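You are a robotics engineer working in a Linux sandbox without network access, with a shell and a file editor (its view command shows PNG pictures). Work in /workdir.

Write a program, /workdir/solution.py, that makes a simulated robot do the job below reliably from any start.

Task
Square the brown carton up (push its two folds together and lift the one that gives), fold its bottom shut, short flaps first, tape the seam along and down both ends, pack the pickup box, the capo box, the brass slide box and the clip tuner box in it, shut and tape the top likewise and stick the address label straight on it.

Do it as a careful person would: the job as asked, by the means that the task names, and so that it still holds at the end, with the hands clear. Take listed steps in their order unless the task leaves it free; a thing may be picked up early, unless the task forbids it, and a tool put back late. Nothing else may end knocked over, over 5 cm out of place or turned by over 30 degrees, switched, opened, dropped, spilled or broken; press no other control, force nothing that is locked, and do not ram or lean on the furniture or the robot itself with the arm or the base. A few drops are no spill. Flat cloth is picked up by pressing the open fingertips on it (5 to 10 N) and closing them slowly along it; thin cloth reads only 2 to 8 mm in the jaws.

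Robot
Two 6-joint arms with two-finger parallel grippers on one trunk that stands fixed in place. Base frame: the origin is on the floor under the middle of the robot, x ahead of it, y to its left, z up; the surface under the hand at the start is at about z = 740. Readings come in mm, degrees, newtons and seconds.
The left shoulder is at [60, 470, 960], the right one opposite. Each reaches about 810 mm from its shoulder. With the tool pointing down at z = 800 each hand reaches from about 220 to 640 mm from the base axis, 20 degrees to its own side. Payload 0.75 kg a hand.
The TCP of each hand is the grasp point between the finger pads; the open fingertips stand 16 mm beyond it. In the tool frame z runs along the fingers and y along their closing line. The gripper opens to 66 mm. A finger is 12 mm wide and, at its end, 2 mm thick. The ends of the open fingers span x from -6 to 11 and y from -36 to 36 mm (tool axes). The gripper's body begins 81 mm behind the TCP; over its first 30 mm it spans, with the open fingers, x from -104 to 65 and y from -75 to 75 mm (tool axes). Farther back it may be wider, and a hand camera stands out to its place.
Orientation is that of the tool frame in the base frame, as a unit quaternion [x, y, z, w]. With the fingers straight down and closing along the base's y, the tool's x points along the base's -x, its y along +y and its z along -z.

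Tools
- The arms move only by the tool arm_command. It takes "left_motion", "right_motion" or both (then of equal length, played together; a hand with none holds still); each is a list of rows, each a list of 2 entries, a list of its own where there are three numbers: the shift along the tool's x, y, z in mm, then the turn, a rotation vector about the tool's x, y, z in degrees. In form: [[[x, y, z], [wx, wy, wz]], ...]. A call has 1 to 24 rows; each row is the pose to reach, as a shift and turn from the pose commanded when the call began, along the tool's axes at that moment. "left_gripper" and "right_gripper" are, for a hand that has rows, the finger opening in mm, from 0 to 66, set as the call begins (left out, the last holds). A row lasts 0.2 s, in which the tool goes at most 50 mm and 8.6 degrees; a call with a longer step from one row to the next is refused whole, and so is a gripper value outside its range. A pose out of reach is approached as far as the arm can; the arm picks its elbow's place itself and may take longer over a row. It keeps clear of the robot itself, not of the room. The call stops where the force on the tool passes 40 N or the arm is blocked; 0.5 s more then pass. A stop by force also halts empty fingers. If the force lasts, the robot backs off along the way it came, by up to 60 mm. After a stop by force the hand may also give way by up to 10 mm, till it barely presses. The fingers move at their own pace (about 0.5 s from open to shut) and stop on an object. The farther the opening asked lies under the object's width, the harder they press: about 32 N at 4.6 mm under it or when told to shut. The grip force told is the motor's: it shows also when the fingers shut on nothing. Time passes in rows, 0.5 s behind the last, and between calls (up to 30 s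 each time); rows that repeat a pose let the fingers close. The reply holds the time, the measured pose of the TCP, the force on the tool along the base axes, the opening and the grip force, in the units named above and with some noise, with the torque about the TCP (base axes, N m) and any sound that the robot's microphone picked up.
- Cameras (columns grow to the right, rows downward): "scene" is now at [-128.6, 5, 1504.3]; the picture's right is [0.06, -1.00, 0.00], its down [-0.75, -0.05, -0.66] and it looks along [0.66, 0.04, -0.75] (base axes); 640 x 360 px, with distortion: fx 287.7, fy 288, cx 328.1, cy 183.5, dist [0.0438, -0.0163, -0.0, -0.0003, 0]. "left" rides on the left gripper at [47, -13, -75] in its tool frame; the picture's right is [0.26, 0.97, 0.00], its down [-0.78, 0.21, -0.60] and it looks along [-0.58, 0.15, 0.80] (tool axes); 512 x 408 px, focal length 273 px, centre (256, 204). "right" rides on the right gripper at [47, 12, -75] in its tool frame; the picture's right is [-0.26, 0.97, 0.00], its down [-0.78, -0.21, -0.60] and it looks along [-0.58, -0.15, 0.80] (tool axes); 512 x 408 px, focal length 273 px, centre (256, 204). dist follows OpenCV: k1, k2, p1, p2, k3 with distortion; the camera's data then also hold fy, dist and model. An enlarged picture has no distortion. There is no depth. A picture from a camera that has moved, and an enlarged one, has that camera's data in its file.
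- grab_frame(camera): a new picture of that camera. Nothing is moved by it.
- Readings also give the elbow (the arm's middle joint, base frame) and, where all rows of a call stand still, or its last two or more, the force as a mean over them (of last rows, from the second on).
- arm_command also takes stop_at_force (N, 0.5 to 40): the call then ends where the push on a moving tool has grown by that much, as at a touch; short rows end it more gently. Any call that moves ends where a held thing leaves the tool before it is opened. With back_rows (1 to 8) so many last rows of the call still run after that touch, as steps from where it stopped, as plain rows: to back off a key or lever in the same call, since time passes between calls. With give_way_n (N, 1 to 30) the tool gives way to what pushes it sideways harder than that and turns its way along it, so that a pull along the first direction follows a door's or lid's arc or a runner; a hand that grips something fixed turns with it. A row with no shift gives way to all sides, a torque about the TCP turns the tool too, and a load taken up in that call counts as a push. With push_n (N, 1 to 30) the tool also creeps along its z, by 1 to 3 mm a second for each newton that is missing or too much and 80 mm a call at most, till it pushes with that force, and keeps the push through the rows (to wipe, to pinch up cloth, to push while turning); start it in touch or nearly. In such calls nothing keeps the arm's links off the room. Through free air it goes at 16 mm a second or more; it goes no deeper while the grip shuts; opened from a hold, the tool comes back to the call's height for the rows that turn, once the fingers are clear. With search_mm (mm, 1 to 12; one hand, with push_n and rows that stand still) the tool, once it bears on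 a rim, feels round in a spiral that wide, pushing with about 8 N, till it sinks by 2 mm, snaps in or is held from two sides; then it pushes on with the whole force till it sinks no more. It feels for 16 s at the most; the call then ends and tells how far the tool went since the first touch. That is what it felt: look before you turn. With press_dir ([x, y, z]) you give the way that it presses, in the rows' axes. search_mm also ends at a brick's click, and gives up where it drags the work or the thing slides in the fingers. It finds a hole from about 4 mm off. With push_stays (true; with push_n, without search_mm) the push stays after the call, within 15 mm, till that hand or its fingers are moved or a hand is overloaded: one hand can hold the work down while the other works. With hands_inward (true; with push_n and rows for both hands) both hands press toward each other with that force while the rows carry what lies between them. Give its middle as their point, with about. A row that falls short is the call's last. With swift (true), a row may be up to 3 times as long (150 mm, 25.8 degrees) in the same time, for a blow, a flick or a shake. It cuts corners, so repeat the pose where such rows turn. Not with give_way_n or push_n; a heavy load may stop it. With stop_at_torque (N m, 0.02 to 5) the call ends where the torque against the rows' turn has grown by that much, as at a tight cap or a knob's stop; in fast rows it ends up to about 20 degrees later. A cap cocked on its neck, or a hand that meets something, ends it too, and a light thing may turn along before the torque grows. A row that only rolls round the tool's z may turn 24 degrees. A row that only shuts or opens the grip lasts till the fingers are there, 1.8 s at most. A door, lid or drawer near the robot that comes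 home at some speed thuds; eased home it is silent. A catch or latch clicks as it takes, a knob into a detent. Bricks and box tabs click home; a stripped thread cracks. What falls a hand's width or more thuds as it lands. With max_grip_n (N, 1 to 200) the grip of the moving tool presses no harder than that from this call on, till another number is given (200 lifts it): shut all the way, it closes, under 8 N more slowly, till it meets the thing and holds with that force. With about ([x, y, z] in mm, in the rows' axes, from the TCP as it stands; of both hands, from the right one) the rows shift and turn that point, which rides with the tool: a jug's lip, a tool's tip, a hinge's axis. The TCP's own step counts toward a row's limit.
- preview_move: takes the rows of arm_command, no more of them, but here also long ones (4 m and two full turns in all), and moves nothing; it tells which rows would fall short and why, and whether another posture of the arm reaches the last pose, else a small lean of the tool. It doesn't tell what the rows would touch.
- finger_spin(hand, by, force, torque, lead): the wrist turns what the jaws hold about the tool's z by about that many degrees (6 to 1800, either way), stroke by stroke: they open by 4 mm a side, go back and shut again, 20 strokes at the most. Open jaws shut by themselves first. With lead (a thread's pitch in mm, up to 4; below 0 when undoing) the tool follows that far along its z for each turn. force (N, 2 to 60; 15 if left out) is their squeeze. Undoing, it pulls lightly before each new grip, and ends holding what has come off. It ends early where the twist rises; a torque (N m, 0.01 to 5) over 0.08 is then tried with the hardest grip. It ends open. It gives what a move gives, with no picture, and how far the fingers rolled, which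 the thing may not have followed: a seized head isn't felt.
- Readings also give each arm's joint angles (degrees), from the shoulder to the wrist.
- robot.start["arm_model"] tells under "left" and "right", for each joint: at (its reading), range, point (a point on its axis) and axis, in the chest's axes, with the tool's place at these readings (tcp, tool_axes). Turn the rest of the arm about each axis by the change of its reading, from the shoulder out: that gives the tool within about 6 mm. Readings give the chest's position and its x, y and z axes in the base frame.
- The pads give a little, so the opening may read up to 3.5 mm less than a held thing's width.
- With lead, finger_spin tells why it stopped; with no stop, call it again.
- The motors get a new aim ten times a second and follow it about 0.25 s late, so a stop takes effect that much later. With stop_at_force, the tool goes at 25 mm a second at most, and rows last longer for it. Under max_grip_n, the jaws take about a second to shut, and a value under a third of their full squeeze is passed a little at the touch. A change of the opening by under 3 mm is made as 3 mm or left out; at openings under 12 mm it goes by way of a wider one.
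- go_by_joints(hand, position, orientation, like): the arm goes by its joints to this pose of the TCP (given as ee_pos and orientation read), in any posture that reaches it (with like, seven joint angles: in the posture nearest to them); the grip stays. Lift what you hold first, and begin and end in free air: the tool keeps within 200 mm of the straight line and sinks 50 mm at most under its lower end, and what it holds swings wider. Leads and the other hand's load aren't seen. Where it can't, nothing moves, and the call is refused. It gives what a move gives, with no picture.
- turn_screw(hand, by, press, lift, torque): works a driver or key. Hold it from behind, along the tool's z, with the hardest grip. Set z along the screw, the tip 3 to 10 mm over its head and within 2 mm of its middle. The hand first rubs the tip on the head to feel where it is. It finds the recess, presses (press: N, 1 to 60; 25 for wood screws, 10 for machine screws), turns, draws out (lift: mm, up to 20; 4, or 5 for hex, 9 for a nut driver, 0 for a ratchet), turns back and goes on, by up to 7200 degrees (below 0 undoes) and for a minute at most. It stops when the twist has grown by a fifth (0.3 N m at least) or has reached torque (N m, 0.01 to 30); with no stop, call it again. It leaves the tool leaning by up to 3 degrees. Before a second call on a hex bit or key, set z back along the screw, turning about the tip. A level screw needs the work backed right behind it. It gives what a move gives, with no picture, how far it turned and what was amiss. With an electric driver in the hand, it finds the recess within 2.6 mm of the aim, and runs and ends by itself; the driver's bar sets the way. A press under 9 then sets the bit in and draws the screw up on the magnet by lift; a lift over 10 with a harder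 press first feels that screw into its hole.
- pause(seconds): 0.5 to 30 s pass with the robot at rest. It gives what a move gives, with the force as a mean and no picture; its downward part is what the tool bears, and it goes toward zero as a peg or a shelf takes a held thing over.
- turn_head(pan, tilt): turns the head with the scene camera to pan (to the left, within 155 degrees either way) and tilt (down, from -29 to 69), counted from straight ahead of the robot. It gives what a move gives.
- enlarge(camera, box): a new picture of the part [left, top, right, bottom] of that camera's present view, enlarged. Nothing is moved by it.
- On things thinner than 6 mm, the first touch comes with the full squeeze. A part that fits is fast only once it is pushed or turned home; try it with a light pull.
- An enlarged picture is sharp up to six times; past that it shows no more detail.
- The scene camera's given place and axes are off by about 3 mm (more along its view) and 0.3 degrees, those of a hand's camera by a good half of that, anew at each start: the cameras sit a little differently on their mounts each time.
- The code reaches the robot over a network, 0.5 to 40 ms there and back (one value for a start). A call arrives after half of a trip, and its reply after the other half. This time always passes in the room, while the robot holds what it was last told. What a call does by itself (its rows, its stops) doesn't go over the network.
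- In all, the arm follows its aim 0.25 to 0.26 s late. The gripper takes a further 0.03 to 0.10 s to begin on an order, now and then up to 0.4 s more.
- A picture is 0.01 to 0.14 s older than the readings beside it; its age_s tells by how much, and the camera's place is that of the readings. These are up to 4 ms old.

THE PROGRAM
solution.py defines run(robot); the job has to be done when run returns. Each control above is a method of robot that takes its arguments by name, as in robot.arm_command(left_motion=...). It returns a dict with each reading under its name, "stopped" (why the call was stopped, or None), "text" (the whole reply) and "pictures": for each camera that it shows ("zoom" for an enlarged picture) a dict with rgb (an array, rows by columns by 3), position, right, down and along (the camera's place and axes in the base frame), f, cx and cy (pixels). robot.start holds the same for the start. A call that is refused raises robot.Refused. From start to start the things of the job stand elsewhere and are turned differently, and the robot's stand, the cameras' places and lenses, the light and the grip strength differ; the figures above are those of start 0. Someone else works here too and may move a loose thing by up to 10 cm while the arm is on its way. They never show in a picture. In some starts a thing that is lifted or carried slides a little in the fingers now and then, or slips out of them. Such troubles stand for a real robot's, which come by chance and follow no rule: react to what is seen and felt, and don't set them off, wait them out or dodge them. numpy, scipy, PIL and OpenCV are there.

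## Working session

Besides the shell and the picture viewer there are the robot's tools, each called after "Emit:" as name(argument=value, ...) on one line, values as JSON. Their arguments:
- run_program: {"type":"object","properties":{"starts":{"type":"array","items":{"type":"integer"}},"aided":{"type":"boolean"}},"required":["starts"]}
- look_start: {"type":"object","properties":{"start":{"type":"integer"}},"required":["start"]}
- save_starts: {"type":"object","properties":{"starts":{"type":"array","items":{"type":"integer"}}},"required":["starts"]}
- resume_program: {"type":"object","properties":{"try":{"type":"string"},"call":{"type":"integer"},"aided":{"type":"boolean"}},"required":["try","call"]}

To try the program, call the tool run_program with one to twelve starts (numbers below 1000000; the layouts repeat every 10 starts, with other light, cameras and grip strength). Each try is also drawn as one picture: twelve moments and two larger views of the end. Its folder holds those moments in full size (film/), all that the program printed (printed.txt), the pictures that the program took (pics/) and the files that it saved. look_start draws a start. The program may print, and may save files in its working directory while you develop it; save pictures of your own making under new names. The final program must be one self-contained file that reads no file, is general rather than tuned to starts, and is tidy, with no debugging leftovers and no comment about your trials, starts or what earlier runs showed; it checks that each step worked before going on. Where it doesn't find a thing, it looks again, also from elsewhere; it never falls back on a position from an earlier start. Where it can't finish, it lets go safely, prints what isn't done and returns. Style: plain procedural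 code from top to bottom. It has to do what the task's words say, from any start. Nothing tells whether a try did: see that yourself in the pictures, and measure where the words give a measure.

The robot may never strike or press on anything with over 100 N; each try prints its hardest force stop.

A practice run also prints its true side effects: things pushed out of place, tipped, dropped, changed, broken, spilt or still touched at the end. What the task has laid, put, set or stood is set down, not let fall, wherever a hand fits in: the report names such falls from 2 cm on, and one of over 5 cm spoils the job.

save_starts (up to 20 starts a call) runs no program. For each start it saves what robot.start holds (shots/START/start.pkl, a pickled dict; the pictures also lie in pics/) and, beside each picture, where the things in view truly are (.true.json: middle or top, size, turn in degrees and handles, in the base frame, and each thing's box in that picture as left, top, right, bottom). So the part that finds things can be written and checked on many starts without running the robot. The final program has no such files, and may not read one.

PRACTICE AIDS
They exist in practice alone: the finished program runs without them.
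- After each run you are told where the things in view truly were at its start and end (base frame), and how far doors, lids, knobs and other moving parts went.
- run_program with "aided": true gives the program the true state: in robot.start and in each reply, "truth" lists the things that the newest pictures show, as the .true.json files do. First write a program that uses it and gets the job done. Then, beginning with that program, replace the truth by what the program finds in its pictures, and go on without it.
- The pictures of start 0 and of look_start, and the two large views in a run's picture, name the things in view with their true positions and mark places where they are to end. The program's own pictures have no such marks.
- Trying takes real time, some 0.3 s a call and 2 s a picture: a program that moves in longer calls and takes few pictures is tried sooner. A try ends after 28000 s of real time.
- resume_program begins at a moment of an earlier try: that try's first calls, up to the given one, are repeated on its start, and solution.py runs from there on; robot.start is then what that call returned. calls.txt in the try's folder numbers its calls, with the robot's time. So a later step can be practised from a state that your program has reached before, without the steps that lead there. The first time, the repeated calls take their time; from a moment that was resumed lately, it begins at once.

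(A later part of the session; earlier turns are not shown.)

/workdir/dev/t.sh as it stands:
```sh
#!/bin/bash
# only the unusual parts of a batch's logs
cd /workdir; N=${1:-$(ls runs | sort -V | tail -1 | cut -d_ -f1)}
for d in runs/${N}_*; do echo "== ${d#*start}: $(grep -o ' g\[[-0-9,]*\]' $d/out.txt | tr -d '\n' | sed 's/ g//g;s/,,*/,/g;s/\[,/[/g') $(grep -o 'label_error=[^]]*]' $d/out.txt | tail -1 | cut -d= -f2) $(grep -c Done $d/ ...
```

Emit:
run_program(starts=[620,621,622,623,624,625,626,627,629,631,632,638], aided=true)

```text
start 620: the program ran to its end; ended at 1264 s after 578 calls; force stops 0; side effects: none; picture: runs/146_start620/film.png
truly, at the start (base frame, mm): brown carton middle [452.0, 88.0, 742.0], turned -81.0 degrees; pickup box middle [623.0, 274.0, 758.0], turned -42.0 degrees; brown carton inside top [408.0, 81.0, 828.0], turned -81.0 degrees; capo box middle [549.0, -303.0, 753.0], turned 35.0 degrees; brass slide box middle [366.0, 305.0, 757.0], turned -17.0 degrees; clip tuner box middle [388.0, -270.0, 755.0], turned 7.0 degrees; address label middle [460.0, 448.0, 815.0], turned -105.0 degrees; brown carton back bottom flap middle [385.0, -94.0, 752.0], turned to 0.0 degrees (shut 90.0, open 0.0); brown carton front bottom flap middle [359.0, 74.0, 742.0], turned to 0.0 degrees (shut 90.0, open 0.0); brown carton back wall middle [477.0, -80.0, 752.0], turned to 178.0 degrees (shut 90.0, open 0.0); brown carton left bottom flap middle [358.0, 109.0, 749.0], turned to 0.0 degrees (shut 90.0, open 0.0); brown carton left wall middle [447.0, 122.0, 749.0], turned to 2.0 degrees (shut 90.0, open 0.0); label feeder middle [485.0, 441.0, 777.0], turned -105.0 degrees; brown carton left top flap middle [536.0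, 136.0, 749.0], turned to 0.0 degrees (shut 90.0, open 0.0); brown carton back top flap middle [570.0, -66.0, 752.0], turned to 0.0 degrees (shut 90.0, open 0.0); brown carton front top flap middle [545.0, 102.0, 742.0], turned to 0.0 degrees (shut 90.0, open 0.0)
truly, at the end (base frame, mm): brown carton middle [444.0, 12.0, 792.0], turned -37.0 degrees; brass slide box middle [428.0, -89.0, 790.0], turned -38.0 degrees; address label middle [420.0, -24.0, 846.0], turned -127.0 degrees; label feeder middle [485.0, 441.0, 777.0], turned -105.0 degrees; red tape gun middle [521.0, -443.0, 769.0], turned 8.0 degrees
truly, parts that move: brown carton back bottom flap turns from 90 (shut) to 0 (open) degrees: 0 at the start, -1.5 to 90.3 on the way, 90 at the end; brown carton front bottom flap turns from 90 (shut) to 0 (open) degrees: 0 at the start, 0 to 90.3 on the way, 90 at the end; brown carton back wall turns from 90 (shut) to 0 (open) degrees: 178 at the start, 45 to 178 on the way, 90.6 at the end; brown carton left bottom flap turns from 90 (shut) to 0 (open) degrees: 0 at the start, 0 to 120.4 on the way, 89.7 at the end; brown carton left wall turns from 90 (shut) to 0 (open) degrees: 2 at the start, 2 to 135 on the way, 89.4 at the end; brown carton left top flap turns from 90 (shut) to 0 (open) degrees: 0 at the start, 0 to 106.6 on the way, 90 at the end; brown carton back top flap turns from 90 (shut) to 0 (open) degrees: 0 at the start, -1.1 to 90.3 on the way, 89.9 at the end; brown carton front top flap turns from 90 (shut) to 0 (open) degrees: 0 at the start, -2.5 to 90.3 on the way, 90.2 at the end

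start 621: the program ran to its end; ended at 1453 s after 688 calls; force stops 0; side effects: none; picture: runs/146_start621/film.png
truly, at the start (base frame, mm): pickup box middle [364.0, 333.0, 758.0], turned -177.0 degrees; brown carton inside top [355.0, 149.0, 828.0], turned -119.0 degrees; capo box middle [449.0, -220.0, 753.0], turned 6.0 degrees; brass slide box middle [233.0, 295.0, 757.0], turned -11.0 degrees; clip tuner box middle [233.0, -230.0, 755.0], turned -13.0 degrees; address label middle [399.0, 472.0, 815.0], turned -66.0 degrees; label feeder middle [423.0, 483.0, 777.0], turned -66.0 degrees; brown carton left bottom flap middle [332.0, 202.0, 749.0], turned to 0.0 degrees (shut 90.0, open 0.0); brown carton front bottom flap middle [312.0, 173.0, 742.0], turned to 0.0 degrees (shut 90.0, open 0.0); brown carton left wall middle [411.0, 159.0, 749.0], turned to 2.0 degrees (shut 90.0, open 0.0); brown carton back wall middle [313.0, -21.0, 752.0], turned to 178.0 degrees (shut 90.0, open 0.0); brown carton back bottom flap middle [231.0, 23.0, 752.0], turned to 0.0 degrees (shut 90.0, open 0.0); brown carton back top flap middle [395.0, -66.0, 752.0], turned to 0.0 degrees (shut 90.0, open 0.0); brown carton left top flap middle [490.0, 116.0, 749.0], turned to 0.0 degrees (shut 90.0, open 0.0); brown carton front top flap middle [477.0, 83.0, 742.0], turned to 0.0 degrees (shut 90.0, open 0.0)
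truly, at the end (base frame, mm): brown carton middle [448.0, 10.0, 792.0], turned -36.0 degrees; brass slide box middle [434.0, -92.0, 790.0], turned 143.0 degrees; address label middle [428.0, -33.0, 845.0], turned -128.0 degrees; red tape gun middle [392.0, -393.0, 769.0], turned -7.0 degrees
truly, parts that move: brown carton left bottom flap turns from 90 (shut) to 0 (open) degrees: 0 at the start, 0 to 120 on the way, 89.7 at the end; brown carton front bottom flap turns from 90 (shut) to 0 (open) degrees: 0 at the start, 0 to 90.3 on the way, 90 at the end; brown carton left wall turns from 90 (shut) to 0 (open) degrees: 2 at the start, 2 to 135 on the way, 89.6 at the end; brown carton back wall turns from 90 (shut) to 0 (open) degrees: 178 at the start, 45 to 178 on the way, 90.4 at the end; brown carton back bottom flap turns from 90 (shut) to 0 (open) degrees: 0 at the start, -1.5 to 90.3 on the way, 90 at the end; brown carton back top flap turns from 90 (shut) to 0 (open) degrees: 0 at the start, -1 to 90.3 on the way, 90 at the end; brown carton left top flap turns from 90 (shut) to 0 (open) degrees: 0 at the start, 0 to 106.6 on the way, 90 at the end; brown carton front top flap turns from 90 (shut) to 0 (open) degrees: 0 at the start, -2.2 to 90.3 on the way, 90.2 at the end

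start 622: the program ran to its end; ended at 1373 s after 635 calls; force stops 0; side effects: none; picture: runs/146_start622/film.png
truly, at the start (base frame, mm): brown carton middle [420.0, 72.0, 742.0], turned -101.0 degrees; pickup box middle [352.0, 341.0, 758.0], turned -57.0 degrees; brown carton inside top [377.0, 80.0, 828.0], turned -101.0 degrees; capo box middle [453.0, -356.0, 753.0], turned -169.0 degrees; brass slide box middle [680.0, 151.0, 757.0], turned -177.0 degrees; clip tuner box middle [350.0, -269.0, 755.0], turned -77.0 degrees; address label middle [565.0, 333.0, 815.0], turned -66.0 degrees; brown carton back wall middle [389.0, -95.0, 752.0], turned to 178.0 degrees (shut 90.0, open 0.0); brown carton back bottom flap middle [297.0, -78.0, 752.0], turned to 0.0 degrees (shut 90.0, open 0.0); brown carton back top flap middle [482.0, -113.0, 752.0], turned to 0.0 degrees (shut 90.0, open 0.0); brown carton left wall middle [427.0, 106.0, 749.0], turned to 2.0 degrees (shut 90.0, open 0.0); brown carton left bottom flap middle [338.0, 123.0, 749.0], turned to 0.0 degrees (shut 90.0, open 0.0); brown carton front bottom flap middle [328.0, 89.0, 742.0], turned to 0.0 degrees (shut 90.0, open 0.0); label feeder middle [589.0, 344.0, 777.0], turned -66.0 degrees; brown carton left top flap middle [515.0, 90.0, 749.0], turned to 0.0 degrees (shut 90.0, open 0.0); brown carton front top flap middle [513.0, 54.0, 742.0], turned to 0.0 degrees (shut 90.0, open 0.0)
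truly, at the end (base frame, mm): brown carton middle [449.0, 12.0, 792.0], turned -36.0 degrees; brass slide box middle [431.0, -90.0, 790.0], turned 143.0 degrees; address label middle [424.0, -28.0, 846.0], turned -126.0 degrees; red tape gun middle [539.0, -487.0, 769.0], turned 0.0 degrees
truly, parts that move: brown carton back wall turns from 90 (shut) to 0 (open) degrees: 178 at the start, 45 to 178 on the way, 90.4 at the end; brown carton back bottom flap turns from 90 (shut) to 0 (open) degrees: 0 at the start, -2 to 90.3 on the way, 90 at the end; brown carton back top flap turns from 90 (shut) to 0 (open) degrees: 0 at the start, -4.1 to 90.3 on the way, 89.9 at the end; brown carton left wall turns from 90 (shut) to 0 (open) degrees: 2 at the start, 2 to 135 on the way, 89.6 at the end; brown carton left bottom flap turns from 90 (shut) to 0 (open) degrees: 0 at the start, 0 to 117.3 on the way, 89.7 at the end; brown carton front bottom flap turns from 90 (shut) to 0 (open) degrees: 0 at the start, 0 to 90.3 on the way, 90 at the end; brown carton left top flap turns from 90 (shut) to 0 (open) degrees: 0 at the start, 0 to 104 on the way, 89.9 at the end; brown carton front top flap turns from 90 (shut) to 0 (open) degrees: 0 at the start, -1.6 to 90.3 on the way, 90.2 at the end

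start 623: the program ran to its end; ended at 1375 s after 656 calls; force stops 0; side effects: none; picture: runs/146_start623/film.png
truly, at the start (base frame, mm): brown carton middle [440.0, 135.0, 742.0], turned -90.0 degrees; pickup box middle [465.0, 320.0, 758.0], turned -2.0 degrees; brown carton inside top [395.0, 135.0, 828.0], turned -90.0 degrees; capo box middle [465.0, -218.0, 753.0], turned 2.0 degrees; brass slide box middle [353.0, 358.0, 757.0], turned -42.0 degrees; clip tuner box middle [340.0, -225.0, 755.0], turned 4.0 degrees; address label middle [475.0, 440.0, 815.0], turned -90.0 degrees; brown carton back bottom flap middle [346.0, -35.0, 752.0], turned to 0.0 degrees (shut 90.0, open 0.0); brown carton back wall middle [440.0, -35.0, 752.0], turned to 178.0 degrees (shut 90.0, open 0.0); brown carton front bottom flap middle [346.0, 135.0, 742.0], turned to 0.0 degrees (shut 90.0, open 0.0); label feeder middle [501.0, 440.0, 777.0], turned -90.0 degrees; brown carton left bottom flap middle [350.0, 170.0, 749.0], turned to 0.0 degrees (shut 90.0, open 0.0); brown carton left wall middle [440.0, 170.0, 749.0], turned to 2.0 degrees (shut 90.0, open 0.0); brown carton back top flap middle [534.0, -35.0, 752.0], turned to 0.0 degrees (shut 90.0, open 0.0); brown carton left top flap middle [530.0, 170.0, 749.0], turned to 0.0 degrees (shut 90.0, open 0.0); brown carton front top flap middle [534.0, 135.0, 742.0], turned to 0.0 degrees (shut 90.0, open 0.0)
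truly, at the end (base frame, mm): brown carton middle [454.0, 12.0, 792.0], turned -37.0 degrees; brass slide box middle [368.0, -33.0, 800.0], turned -37.0 degrees; address label middle [431.0, -27.0, 845.0], turned -126.0 degrees; label feeder middle [501.0, 440.0, 777.0], turned -90.0 degrees; red tape gun middle [473.0, -351.0, 769.0], turned 8.0 degrees
truly, parts that move: brown carton back bottom flap turns from 90 (shut) to 0 (open) degrees: 0 at the start, -1.6 to 90.3 on the way, 90 at the end; brown carton back wall turns from 90 (shut) to 0 (open) degrees: 178 at the start, 45 to 178 on the way, 90.4 at the end; brown carton front bottom flap turns from 90 (shut) to 0 (open) degrees: 0 at the start, 0 to 90.3 on the way, 90 at the end; brown carton left bottom flap turns from 90 (shut) to 0 (open) degrees: 0 at the start, 0 to 119.7 on the way, 89.7 at the end; brown carton left wall turns from 90 (shut) to 0 (open) degrees: 2 at the start, 2 to 135 on the way, 89.6 at the end; brown carton back top flap turns from 90 (shut) to 0 (open) degrees: 0 at the start, -1.7 to 90.3 on the way, 89.9 at the end; brown carton left top flap turns from 90 (shut) to 0 (open) degrees: 0 at the start, 0 to 103.9 on the way, 90 at the end; brown carton front top flap turns from 90 (shut) to 0 (open) degrees: 0 at the start, -1.7 to 90.3 on the way, 90.2 at the end

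start 624: the program ran to its end; ended at 1327 s after 636 calls; force stops 0; side effects: none; picture: runs/146_start624/film.png
truly, at the start (base frame, mm): brown carton middle [371.0, 101.0, 742.0], turned -91.0 degrees; pickup box middle [402.0, 328.0, 758.0], turned -13.0 degrees; brown carton inside top [326.0, 102.0, 828.0], turned -91.0 degrees; capo box middle [461.0, -228.0, 753.0], turned 4.0 degrees; brass slide box middle [346.0, 428.0, 757.0], turned 152.0 degrees; clip tuner box middle [343.0, -226.0, 755.0], turned 158.0 degrees; address label middle [558.0, 421.0, 815.0], turned -121.0 degrees; brown carton left bottom flap middle [281.0, 138.0, 749.0], turned to 0.0 degrees (shut 90.0, open 0.0); brown carton left wall middle [371.0, 137.0, 749.0], turned to 2.0 degrees (shut 90.0, open 0.0); brown carton back bottom flap middle [274.0, -67.0, 752.0], turned to 0.0 degrees (shut 90.0, open 0.0); brown carton back wall middle [368.0, -68.0, 752.0], turned to 178.0 degrees (shut 90.0, open 0.0); brown carton front bottom flap middle [277.0, 103.0, 742.0], turned to 0.0 degrees (shut 90.0, open 0.0); brown carton left top flap middle [461.0, 135.0, 749.0], turned to 0.0 degrees (shut 90.0, open 0.0); brown carton front top flap middle [465.0, 100.0, 742.0], turned to 0.0 degrees (shut 90.0, open 0.0); label feeder middle [581.0, 408.0, 777.0], turned -121.0 degrees; brown carton back top flap middle [461.0, -70.0, 752.0], turned to 0.0 degrees (shut 90.0, open 0.0)
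truly, at the end (base frame, mm): brown carton middle [448.0, 13.0, 792.0], turned -36.0 degrees; brass slide box middle [436.0, -85.0, 790.0], turned 145.0 degrees; address label middle [422.0, -24.0, 845.0], turned -127.0 degrees; red tape gun middle [500.0, -389.0, 769.0], turned 21.0 degrees
truly, parts that move: brown carton left bottom flap turns from 90 (shut) to 0 (open) degrees: 0 at the start, 0 to 118 on the way, 89.7 at the end; brown carton left wall turns from 90 (shut) to 0 (open) degrees: 2 at the start, 2 to 135 on the way, 89.6 at the end; brown carton back bottom flap turns from 90 (shut) to 0 (open) degrees: 0 at the start, -1.6 to 90.3 on the way, 90 at the end; brown carton back wall turns from 90 (shut) to 0 (open) degrees: 178 at the start, 45 to 178 on the way, 90.4 at the end; brown carton front bottom flap turns from 90 (shut) to 0 (open) degrees: 0 at the start, 0 to 90.3 on the way, 90 at the end; brown carton left top flap turns from 90 (shut) to 0 (open) degrees: 0 at the start, 0 to 106.2 on the way, 90 at the end; brown carton front top flap turns from 90 (shut) to 0 (open) degrees: 0 at the start, -1.6 to 90.3 on the way, 90.2 at the end; brown carton back top flap turns from 90 (shut) to 0 (open) degrees: 0 at the start, -2.2 to 90.3 on the way, 89.9 at the end

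start 625: the program ran to its end; ended at 1405 s after 687 calls; force stops 0; side effects: none; picture: runs/146_start625/film.png
truly, at the start (base frame, mm): brown carton middle [490.0, 135.0, 742.0], turned -90.0 degrees; pickup box middle [515.0, 320.0, 758.0], turned -2.0 degrees; brown carton inside top [445.0, 135.0, 828.0], turned -90.0 degrees; capo box middle [515.0, -218.0, 753.0], turned 2.0 degrees; brass slide box middle [379.0, 356.0, 757.0], turned -10.0 degrees; clip tuner box middle [390.0, -225.0, 755.0], turned 4.0 degrees; address label middle [525.0, 440.0, 815.0], turned -90.0 degrees; brown carton back bottom flap middle [396.0, -35.0, 752.0], turned to 0.0 degrees (shut 90.0, open 0.0); brown carton back wall middle [490.0, -35.0, 752.0], turned to 178.0 degrees (shut 90.0, open 0.0); label feeder middle [551.0, 440.0, 777.0], turned -90.0 degrees; brown carton front bottom flap middle [396.0, 135.0, 742.0], turned to 0.0 degrees (shut 90.0, open 0.0); brown carton back top flap middle [584.0, -35.0, 752.0], turned to 0.0 degrees (shut 90.0, open 0.0); brown carton left bottom flap middle [400.0, 170.0, 749.0], turned to 0.0 degrees (shut 90.0, open 0.0); brown carton left wall middle [490.0, 170.0, 749.0], turned to 2.0 degrees (shut 90.0, open 0.0); brown carton left top flap middle [580.0, 170.0, 749.0], turned to 0.0 degrees (shut 90.0, open 0.0); red tape gun middle [514.0, -356.0, 769.0], turned 10.0 degrees
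truly, at the end (base frame, mm): brown carton middle [443.0, 13.0, 792.0], turned -36.0 degrees; brass slide box middle [431.0, -91.0, 790.0], turned 144.0 degrees; address label middle [418.0, -25.0, 845.0], turned -126.0 degrees; label feeder middle [551.0, 440.0, 777.0], turned -90.0 degrees
truly, parts that move: brown carton back bottom flap turns from 90 (shut) to 0 (open) degrees: 0 at the start, -1.8 to 90.3 on the way, 90 at the end; brown carton back wall turns from 90 (shut) to 0 (open) degrees: 178 at the start, 45 to 178 on the way, 90.5 at the end; brown carton front bottom flap turns from 90 (shut) to 0 (open) degrees: 0 at the start, 0 to 90.3 on the way, 90 at the end; brown carton back top flap turns from 90 (shut) to 0 (open) degrees: 0 at the start, -1.3 to 90.3 on the way, 89.9 at the end; brown carton left bottom flap turns from 90 (shut) to 0 (open) degrees: 0 at the start, 0 to 118.3 on the way, 89.7 at the end; brown carton left wall turns from 90 (shut) to 0 (open) degrees: 2 at the start, 2 to 135 on the way, 89.5 at the end; brown carton left top flap turns from 90 (shut) to 0 (open) degrees: 0 at the start, 0 to 105.5 on the way, 90 at the end; brown carton front top flap turns from 90 (shut) to 0 (open) degrees: 0 at the start, -2.2 to 90.3 on the way, 90.2 at the end

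start 626: the program ran to its end; ended at 1310 s after 624 calls; force stops 0; side effects: none; picture: runs/146_start626/film.png
truly, at the start (base frame, mm): pickup box middle [508.0, 316.0, 758.0], turned 30.0 degrees; brown carton inside top [432.0, 107.0, 828.0], turned -96.0 degrees; capo box middle [403.0, -223.0, 753.0], turned -11.0 degrees; brass slide box middle [394.0, 286.0, 757.0], turned -25.0 degrees; clip tuner box middle [306.0, -239.0, 755.0], turned -98.0 degrees; address label middle [440.0, 471.0, 815.0], turned -74.0 degrees; brown carton back bottom flap middle [366.0, -57.0, 752.0], turned to 0.0 degrees (shut 90.0, open 0.0); brown carton left bottom flap middle [390.0, 147.0, 749.0], turned to 0.0 degrees (shut 90.0, open 0.0); brown carton back wall middle [459.0, -67.0, 752.0], turned to 178.0 degrees (shut 90.0, open 0.0); brown carton front bottom flap middle [383.0, 112.0, 742.0], turned to 0.0 degrees (shut 90.0, open 0.0); brown carton left wall middle [480.0, 137.0, 749.0], turned to 2.0 degrees (shut 90.0, open 0.0); brown carton left top flap middle [569.0, 128.0, 749.0], turned to 0.0 degrees (shut 90.0, open 0.0); label feeder middle [465.0, 478.0, 777.0], turned -74.0 degrees; brown carton back top flap middle [552.0, -76.0, 752.0], turned to 0.0 degrees (shut 90.0, open 0.0); brown carton front top flap middle [570.0, 93.0, 742.0], turned to 0.0 degrees (shut 90.0, open 0.0)
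truly, at the end (base frame, mm): brown carton middle [452.0, 9.0, 792.0], turned -36.0 degrees; brass slide box middle [439.0, -93.0, 790.0], turned -36.0 degrees; clip tuner box middle [359.0, -33.0, 798.0], turned -37.0 degrees; address label middle [426.0, -30.0, 846.0], turned -127.0 degrees
truly, parts that move: brown carton back bottom flap turns from 90 (shut) to 0 (open) degrees: 0 at the start, -1.9 to 90.3 on the way, 90 at the end; brown carton left bottom flap turns from 90 (shut) to 0 (open) degrees: 0 at the start, 0 to 119.7 on the way, 89.7 at the end; brown carton back wall turns from 90 (shut) to 0 (open) degrees: 178 at the start, 45 to 178 on the way, 90.4 at the end; brown carton front bottom flap turns from 90 (shut) to 0 (open) degrees: 0 at the start, 0 to 90.3 on the way, 90 at the end; brown carton left wall turns from 90 (shut) to 0 (open) degrees: 2 at the start, 2 to 135 on the way, 89.6 at the end; brown carton left top flap turns from 90 (shut) to 0 (open) degrees: 0 at the start, 0 to 106.1 on the way, 90 at the end; brown carton back top flap turns from 90 (shut) to 0 (open) degrees: 0 at the start, -2.6 to 90.3 on the way, 89.9 at the end; brown carton front top flap turns from 90 (shut) to 0 (open) degrees: 0 at the start, -1.5 to 90.3 on the way, 90.2 at the end

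start 627: the program ran to its end; ended at 1406 s after 687 calls; force stops 0; side effects: none; picture: runs/146_start627/film.png
truly, at the start (base frame, mm): brown carton middle [390.0, 135.0, 742.0], turned -90.0 degrees; pickup box middle [314.0, 406.0, 758.0], turned -5.0 degrees; brown carton inside top [345.0, 135.0, 828.0], turned -90.0 degrees; capo box middle [415.0, -218.0, 753.0], turned 2.0 degrees; brass slide box middle [384.0, 296.0, 757.0], turned 150.0 degrees; clip tuner box middle [290.0, -225.0, 755.0], turned 4.0 degrees; address label middle [425.0, 440.0, 815.0], turned -90.0 degrees; brown carton back bottom flap middle [296.0, -35.0, 752.0], turned to 0.0 degrees (shut 90.0, open 0.0); label feeder middle [451.0, 440.0, 777.0], turned -90.0 degrees; brown carton back wall middle [390.0, -35.0, 752.0], turned to 178.0 degrees (shut 90.0, open 0.0); brown carton front bottom flap middle [296.0, 135.0, 742.0], turned to 0.0 degrees (shut 90.0, open 0.0); brown carton left bottom flap middle [300.0, 170.0, 749.0], turned to 0.0 degrees (shut 90.0, open 0.0); brown carton back top flap middle [484.0, -35.0, 752.0], turned to 0.0 degrees (shut 90.0, open 0.0); brown carton left wall middle [390.0, 170.0, 749.0], turned to 2.0 degrees (shut 90.0, open 0.0); brown carton front top flap middle [484.0, 135.0, 742.0], turned to 0.0 degrees (shut 90.0, open 0.0); brown carton left top flap middle [480.0, 170.0, 749.0], turned to 0.0 degrees (shut 90.0, open 0.0)
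truly, at the end (base frame, mm): brown carton middle [448.0, 10.0, 792.0], turned -37.0 degrees; brass slide box middle [435.0, -91.0, 790.0], turned -37.0 degrees; address label middle [423.0, -26.0, 845.0], turned -127.0 degrees; label feeder middle [451.0, 440.0, 777.0], turned -90.0 degrees; red tape gun middle [427.0, -350.0, 769.0], turned 10.0 degrees
truly, parts that move: brown carton back bottom flap turns from 90 (shut) to 0 (open) degrees: 0 at the start, -2.2 to 90.3 on the way, 90 at the end; brown carton back wall turns from 90 (shut) to 0 (open) degrees: 178 at the start, 45 to 178 on the way, 90.6 at the end; brown carton front bottom flap turns from 90 (shut) to 0 (open) degrees: 0 at the start, 0 to 90.3 on the way, 90 at the end; brown carton left bottom flap turns from 90 (shut) to 0 (open) degrees: 0 at the start, 0 to 118.9 on the way, 89.7 at the end; brown carton back top flap turns from 90 (shut) to 0 (open) degrees: 0 at the start, -3.9 to 90.3 on the way, 90 at the end; brown carton left wall turns from 90 (shut) to 0 (open) degrees: 2 at the start, 2 to 135 on the way, 89.4 at the end; brown carton front top flap turns from 90 (shut) to 0 (open) degrees: 0 at the start, -2.3 to 90.3 on the way, 90.2 at the end; brown carton left top flap turns from 90 (shut) to 0 (open) degrees: 0 at the start, 0 to 106.6 on the way, 90 at the end

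start 629: the program ran to its end; ended at 1376 s after 653 calls; force stops 0; side effects: none; picture: runs/146_start629/film.png
truly, at the start (base frame, mm): brown carton middle [427.0, 97.0, 742.0], turned -91.0 degrees; pickup box middle [424.0, 334.0, 758.0], turned 10.0 degrees; brown carton inside top [382.0, 97.0, 828.0], turned -91.0 degrees; capo box middle [505.0, -228.0, 753.0], turned 5.0 degrees; brass slide box middle [318.0, 352.0, 757.0], turned 159.0 degrees; clip tuner box middle [310.0, -243.0, 755.0], turned -8.0 degrees; address label middle [582.0, 398.0, 815.0], turned -91.0 degrees; brown carton back bottom flap middle [331.0, -72.0, 752.0], turned to 0.0 degrees (shut 90.0, open 0.0); brown carton left wall middle [427.0, 132.0, 749.0], turned to 2.0 degrees (shut 90.0, open 0.0); brown carton left bottom flap middle [337.0, 133.0, 749.0], turned to 0.0 degrees (shut 90.0, open 0.0); brown carton back wall middle [425.0, -73.0, 752.0], turned to 178.0 degrees (shut 90.0, open 0.0); brown carton left top flap middle [517.0, 131.0, 749.0], turned to 0.0 degrees (shut 90.0, open 0.0); label feeder middle [608.0, 397.0, 777.0], turned -91.0 degrees; brown carton front bottom flap middle [333.0, 98.0, 742.0], turned to 0.0 degrees (shut 90.0, open 0.0); brown carton front top flap middle [520.0, 96.0, 742.0], turned to 0.0 degrees (shut 90.0, open 0.0); brown carton back top flap middle [519.0, -74.0, 752.0], turned to 0.0 degrees (shut 90.0, open 0.0)
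truly, at the end (base frame, mm): brown carton middle [458.0, 10.0, 792.0], turned -36.0 degrees; brass slide box middle [444.0, -87.0, 790.0], turned -37.0 degrees; address label middle [437.0, -27.0, 845.0], turned -126.0 degrees
truly, parts that move: brown carton back bottom flap turns from 90 (shut) to 0 (open) degrees: 0 at the start, -1.9 to 90.3 on the way, 90 at the end; brown carton left wall turns from 90 (shut) to 0 (open) degrees: 2 at the start, 2 to 135 on the way, 89.4 at the end; brown carton left bottom flap turns from 90 (shut) to 0 (open) degrees: 0 at the start, 0 to 119.1 on the way, 89.7 at the end; brown carton back wall turns from 90 (shut) to 0 (open) degrees: 178 at the start, 45 to 178 on the way, 90.6 at the end; brown carton left top flap turns from 90 (shut) to 0 (open) degrees: 0 at the start, 0 to 103.9 on the way, 89.9 at the end; brown carton front bottom flap turns from 90 (shut) to 0 (open) degrees: 0 at the start, 0 to 90.3 on the way, 90 at the end; brown carton front top flap turns from 90 (shut) to 0 (open) degrees: 0 at the start, -1.2 to 90.3 on the way, 90.2 at the end; brown carton back top flap turns from 90 (shut) to 0 (open) degrees: 0 at the start, -1.2 to 90.3 on the way, 90 at the end

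start 631: the program ran to its end; ended at 1432 s after 670 calls; force stops 0; side effects: none; picture: runs/146_start631/film.png
truly, at the start (base frame, mm): brown carton middle [394.0, 128.0, 742.0], turned -119.0 degrees; pickup box middle [364.0, 333.0, 758.0], turned -177.0 degrees; brown carton inside top [355.0, 149.0, 828.0], turned -119.0 degrees; capo box middle [449.0, -220.0, 753.0], turned 6.0 degrees; brass slide box middle [233.0, 295.0, 757.0], turned -11.0 degrees; clip tuner box middle [233.0, -230.0, 755.0], turned -13.0 degrees; address label middle [399.0, 472.0, 815.0], turned -66.0 degrees; brown carton back wall middle [313.0, -21.0, 752.0], turned to 178.0 degrees (shut 90.0, open 0.0); brown carton back top flap middle [395.0, -66.0, 752.0], turned to 0.0 degrees (shut 90.0, open 0.0); brown carton back bottom flap middle [231.0, 23.0, 752.0], turned to 0.0 degrees (shut 90.0, open 0.0); label feeder middle [423.0, 483.0, 777.0], turned -66.0 degrees; brown carton front top flap middle [477.0, 83.0, 742.0], turned to 0.0 degrees (shut 90.0, open 0.0); brown carton left wall middle [411.0, 159.0, 749.0], turned to 2.0 degrees (shut 90.0, open 0.0); brown carton left top flap middle [490.0, 116.0, 749.0], turned to 0.0 degrees (shut 90.0, open 0.0); brown carton front bottom flap middle [312.0, 173.0, 742.0], turned to 0.0 degrees (shut 90.0, open 0.0); brown carton left bottom flap middle [332.0, 202.0, 749.0], turned to 0.0 degrees (shut 90.0, open 0.0)
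truly, at the end (base frame, mm): brown carton middle [446.0, 11.0, 792.0], turned -37.0 degrees; brass slide box middle [431.0, -89.0, 790.0], turned 143.0 degrees; address label middle [423.0, -30.0, 845.0], turned -127.0 degrees; red tape gun middle [409.0, -395.0, 769.0], turned -8.0 degrees
truly, parts that move: brown carton back wall turns from 90 (shut) to 0 (open) degrees: 178 at the start, 45 to 178 on the way, 90.4 at the end; brown carton back top flap turns from 90 (shut) to 0 (open) degrees: 0 at the start, -1.2 to 90.3 on the way, 89.9 at the end; brown carton back bottom flap turns from 90 (shut) to 0 (open) degrees: 0 at the start, -1.6 to 90.3 on the way, 90 at the end; brown carton front top flap turns from 90 (shut) to 0 (open) degrees: 0 at the start, -2.2 to 90.3 on the way, 90.2 at the end; brown carton left wall turns from 90 (shut) to 0 (open) degrees: 2 at the start, 2 to 135 on the way, 89.6 at the end; brown carton left top flap turns from 90 (shut) to 0 (open) degrees: 0 at the start, 0 to 106.7 on the way, 90 at the end; brown carton front bottom flap turns from 90 (shut) to 0 (open) degrees: 0 at the start, 0 to 90.3 on the way, 90 at the end; brown carton left bottom flap turns from 90 (shut) to 0 (open) degrees: 0 at the start, 0 to 121 on the way, 89.7 at the end

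start 632: the program ran to its end; ended at 1342 s after 625 calls; force stops 0; side effects: none; picture: runs/146_start632/film.png
truly, at the start (base frame, mm): brown carton middle [420.0, 71.0, 742.0], turned -101.0 degrees; pickup box middle [352.0, 341.0, 758.0], turned -58.0 degrees; brown carton inside top [377.0, 80.0, 828.0], turned -101.0 degrees; capo box middle [453.0, -356.0, 753.0], turned -169.0 degrees; brass slide box middle [680.0, 151.0, 757.0], turned -177.0 degrees; clip tuner box middle [350.0, -270.0, 755.0], turned -77.0 degrees; address label middle [565.0, 333.0, 815.0], turned -66.0 degrees; brown carton back bottom flap middle [297.0, -78.0, 752.0], turned to 0.0 degrees (shut 90.0, open 0.0); brown carton back wall middle [389.0, -96.0, 752.0], turned to 178.0 degrees (shut 90.0, open 0.0); brown carton back top flap middle [481.0, -113.0, 752.0], turned to 0.0 degrees (shut 90.0, open 0.0); label feeder middle [589.0, 344.0, 777.0], turned -66.0 degrees; brown carton left bottom flap middle [339.0, 122.0, 749.0], turned to 0.0 degrees (shut 90.0, open 0.0); brown carton left wall middle [427.0, 106.0, 749.0], turned to 2.0 degrees (shut 90.0, open 0.0); brown carton front bottom flap middle [328.0, 89.0, 742.0], turned to 0.0 degrees (shut 90.0, open 0.0); brown carton left top flap middle [515.0, 89.0, 749.0], turned to 0.0 degrees (shut 90.0, open 0.0); brown carton front top flap middle [513.0, 54.0, 742.0], turned to 0.0 degrees (shut 90.0, open 0.0)
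truly, at the end (base frame, mm): brown carton middle [454.0, 14.0, 792.0], turned -37.0 degrees; brass slide box middle [437.0, -85.0, 790.0], turned 142.0 degrees; address label middle [425.0, -26.0, 845.0], turned -127.0 degrees; red tape gun middle [544.0, -489.0, 769.0], turned -1.0 degrees
truly, parts that move: brown carton back bottom flap turns from 90 (shut) to 0 (open) degrees: 0 at the start, -1.5 to 90.3 on the way, 90 at the end; brown carton back wall turns from 90 (shut) to 0 (open) degrees: 178 at the start, 45 to 178 on the way, 90.4 at the end; brown carton back top flap turns from 90 (shut) to 0 (open) degrees: 0 at the start, -2.9 to 90.3 on the way, 90.1 at the end; brown carton left bottom flap turns from 90 (shut) to 0 (open) degrees: 0 at the start, 0 to 118.2 on the way, 89.7 at the end; brown carton left wall turns from 90 (shut) to 0 (open) degrees: 2 at the start, 2 to 135 on the way, 89.6 at the end; brown carton front bottom flap turns from 90 (shut) to 0 (open) degrees: 0 at the start, 0 to 90.3 on the way, 90 at the end; brown carton left top flap turns from 90 (shut) to 0 (open) degrees: 0 at the start, 0 to 106.6 on the way, 89.9 at the end; brown carton front top flap turns from 90 (shut) to 0 (open) degrees: 0 at the start, -1.7 to 90.3 on the way, 90.2 at the end

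start 638: the program ran to its end; ended at 1450 s after 697 calls; force stops 0; side effects: none; picture: runs/146_start638/film.png
truly, at the start (base frame, mm): pickup box middle [365.0, 320.0, 758.0], turned -2.0 degrees; brown carton inside top [295.0, 135.0, 828.0], turned -90.0 degrees; capo box middle [365.0, -218.0, 753.0], turned 2.0 degrees; brass slide box middle [241.0, 356.0, 757.0], turned -155.0 degrees; clip tuner box middle [240.0, -225.0, 755.0], turned 4.0 degrees; address label middle [375.0, 440.0, 815.0], turned -90.0 degrees; brown carton back bottom flap middle [246.0, -35.0, 752.0], turned to 0.0 degrees (shut 90.0, open 0.0); brown carton back wall middle [340.0, -35.0, 752.0], turned to 178.0 degrees (shut 90.0, open 0.0); label feeder middle [401.0, 440.0, 777.0], turned -90.0 degrees; brown carton front bottom flap middle [246.0, 135.0, 742.0], turned to 0.0 degrees (shut 90.0, open 0.0); brown carton left bottom flap middle [250.0, 170.0, 749.0], turned to 0.0 degrees (shut 90.0, open 0.0); brown carton left wall middle [340.0, 170.0, 749.0], turned to 2.0 degrees (shut 90.0, open 0.0); brown carton back top flap middle [434.0, -35.0, 752.0], turned to 0.0 degrees (shut 90.0, open 0.0); brown carton front top flap middle [434.0, 135.0, 742.0], turned to 0.0 degrees (shut 90.0, open 0.0); brown carton left top flap middle [430.0, 170.0, 749.0], turned to 0.0 degrees (shut 90.0, open 0.0); red tape gun middle [364.0, -356.0, 769.0], turned 10.0 degrees
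truly, at the end (base frame, mm): brown carton middle [449.0, 14.0, 792.0], turned -37.0 degrees; brass slide box middle [441.0, -86.0, 790.0], turned 146.0 degrees; address label middle [426.0, -23.0, 845.0], turned -127.0 degrees; label feeder middle [401.0, 440.0, 777.0], turned -90.0 degrees; red tape gun middle [362.0, -354.0, 769.0], turned 10.0 degrees
truly, parts that move: brown carton back bottom flap turns from 90 (shut) to 0 (open) degrees: 0 at the start, -2.1 to 90.3 on the way, 90 at the end; brown carton back wall turns from 90 (shut) to 0 (open) degrees: 178 at the start, 45 to 178 on the way, 90.5 at the end; brown carton front bottom flap turns from 90 (shut) to 0 (open) degrees: 0 at the start, 0 to 90.3 on the way, 90 at the end; brown carton left bottom flap turns from 90 (shut) to 0 (open) degrees: 0 at the start, 0 to 120.4 on the way, 89.7 at the end; brown carton left wall turns from 90 (shut) to 0 (open) degrees: 2 at the start, 2 to 135 on the way, 89.5 at the end; brown carton back top flap turns from 90 (shut) to 0 (open) degrees: 0 at the start, -2.9 to 90.3 on the way, 89.9 at the end; brown carton front top flap turns from 90 (shut) to 0 (open) degrees: 0 at the start, -1.7 to 90.3 on the way, 90.2 at the end; brown carton left top flap turns from 90 (shut) to 0 (open) degrees: 0 at the start, 0 to 105.4 on the way, 90 at the end
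```

```bash
cd /workdir && dev/t.sh
```

```text
== 620: [1,-3][-2,0][-2,-4][-4,0] [ 1.7  2.1 -0.6] 1
== 621: [-2,-2][1,0][-2,-2][2,0] [ 8.3 -3.1 -1.4] 1
== 622: [-2,0][-2,2][-2,0][-2,3] [ 2.5 -2.8 -0.2] 1
348 s6 353:(pickup) 380:(capo) 408:slide_box(brass )=True 419:(brass ) 447:(clip t) 
== 623: [-3,2][-1,3][-3,0][-2,3] [2.9 0.3 0. ] 1
== 624: [-3,0][-7,3][-2,1][-1,3] [-0.2 -0.7  0. ] 1
== 625: [-8,3][-4,1][-6,3][1,1] [ 3.4 -0.9 -0.4] 1
== 626: [-1,-1][-3,0][-3,-1][-5,0] [ 1.6 -1.8 -0.8] 1
== 627: [-3,-1][-2,1][0,3][3,4] [ 1.4  0.1 -0.4] 1
== 629: [-1,1][1,5][-4,-1][-1,3] [ 2.7  2.6 -0.5] 1
== 631: [-2,-1][-2,-1][-1,-3][-3,-2] [ 3.5 -2.4 -0.5] 1
== 632: [-1,-3][-2,0][0,-2][0,0] [ 0.9 -5.1 -0.2] 1
== 638: [-1,0][-1,2][-2,0][-3,2] [ 1.   0.8 -0.5] 1
```

```bash
cd /workdir; ls; ls src; wc -l src/*.py; cat dev/t.sh; cat tmp/whole.py
```

```text
dev
out.txt
pics
runs
shots
solution.py
src
start0
tmp
10_base.py
20_cam.py
30_see.py
40_find.py
45_carton.py
50_boxes.py
60_square.py
65_flaps.py
70_tape.py
75_flip.py
80_label.py
90_run.py
   434 src/10_base.py
   189 src/20_cam.py
    95 src/30_see.py
   146 src/40_find.py
   145 src/45_carton.py
   205 src/50_boxes.py
   203 src/60_square.py
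   150 src/65_flaps.py
   269 src/70_tape.py
   129 src/75_flip.py
   108 src/80_label.py
    78 src/90_run.py
  2151 total
#!/bin/bash
# only the unusual parts of a batch's logs
cd /workdir; N=${1:-$(ls runs | sort -V | tail -1 | cut -d_ -f1)}
for d in runs/${N}_*; do echo "== ${d#*start}: $(grep -o ' g\[[-0-9,]*\]' $d/out.txt | tr -d '\n' | sed 's/ g//g;s/,,*/,/g;s/\[,/[/g') $(grep -o 'label_error=[^]]*]' $d/out.txt | tail -1 | cut -d= -f2) $(grep -c Done $d/out.txt)"; grep "STOP\|heard\|EXC\|Trouble\|Not done\|CRASH\|LOW\|slide_box\|steer\|None.*open_tube\|out of reach" $d/out.txt | sed -e 's/[0-9]*:short(0) [0-9]*:short(2) [0-9]*:long(3) [0-9]*:long(1) [0-9]*:hold_shut/FOLD/' | cut -c1-260; done
import sys; sys.path.insert(0,'/workdir/dev')
from harness import *
def run(robot): whole(robot)
```

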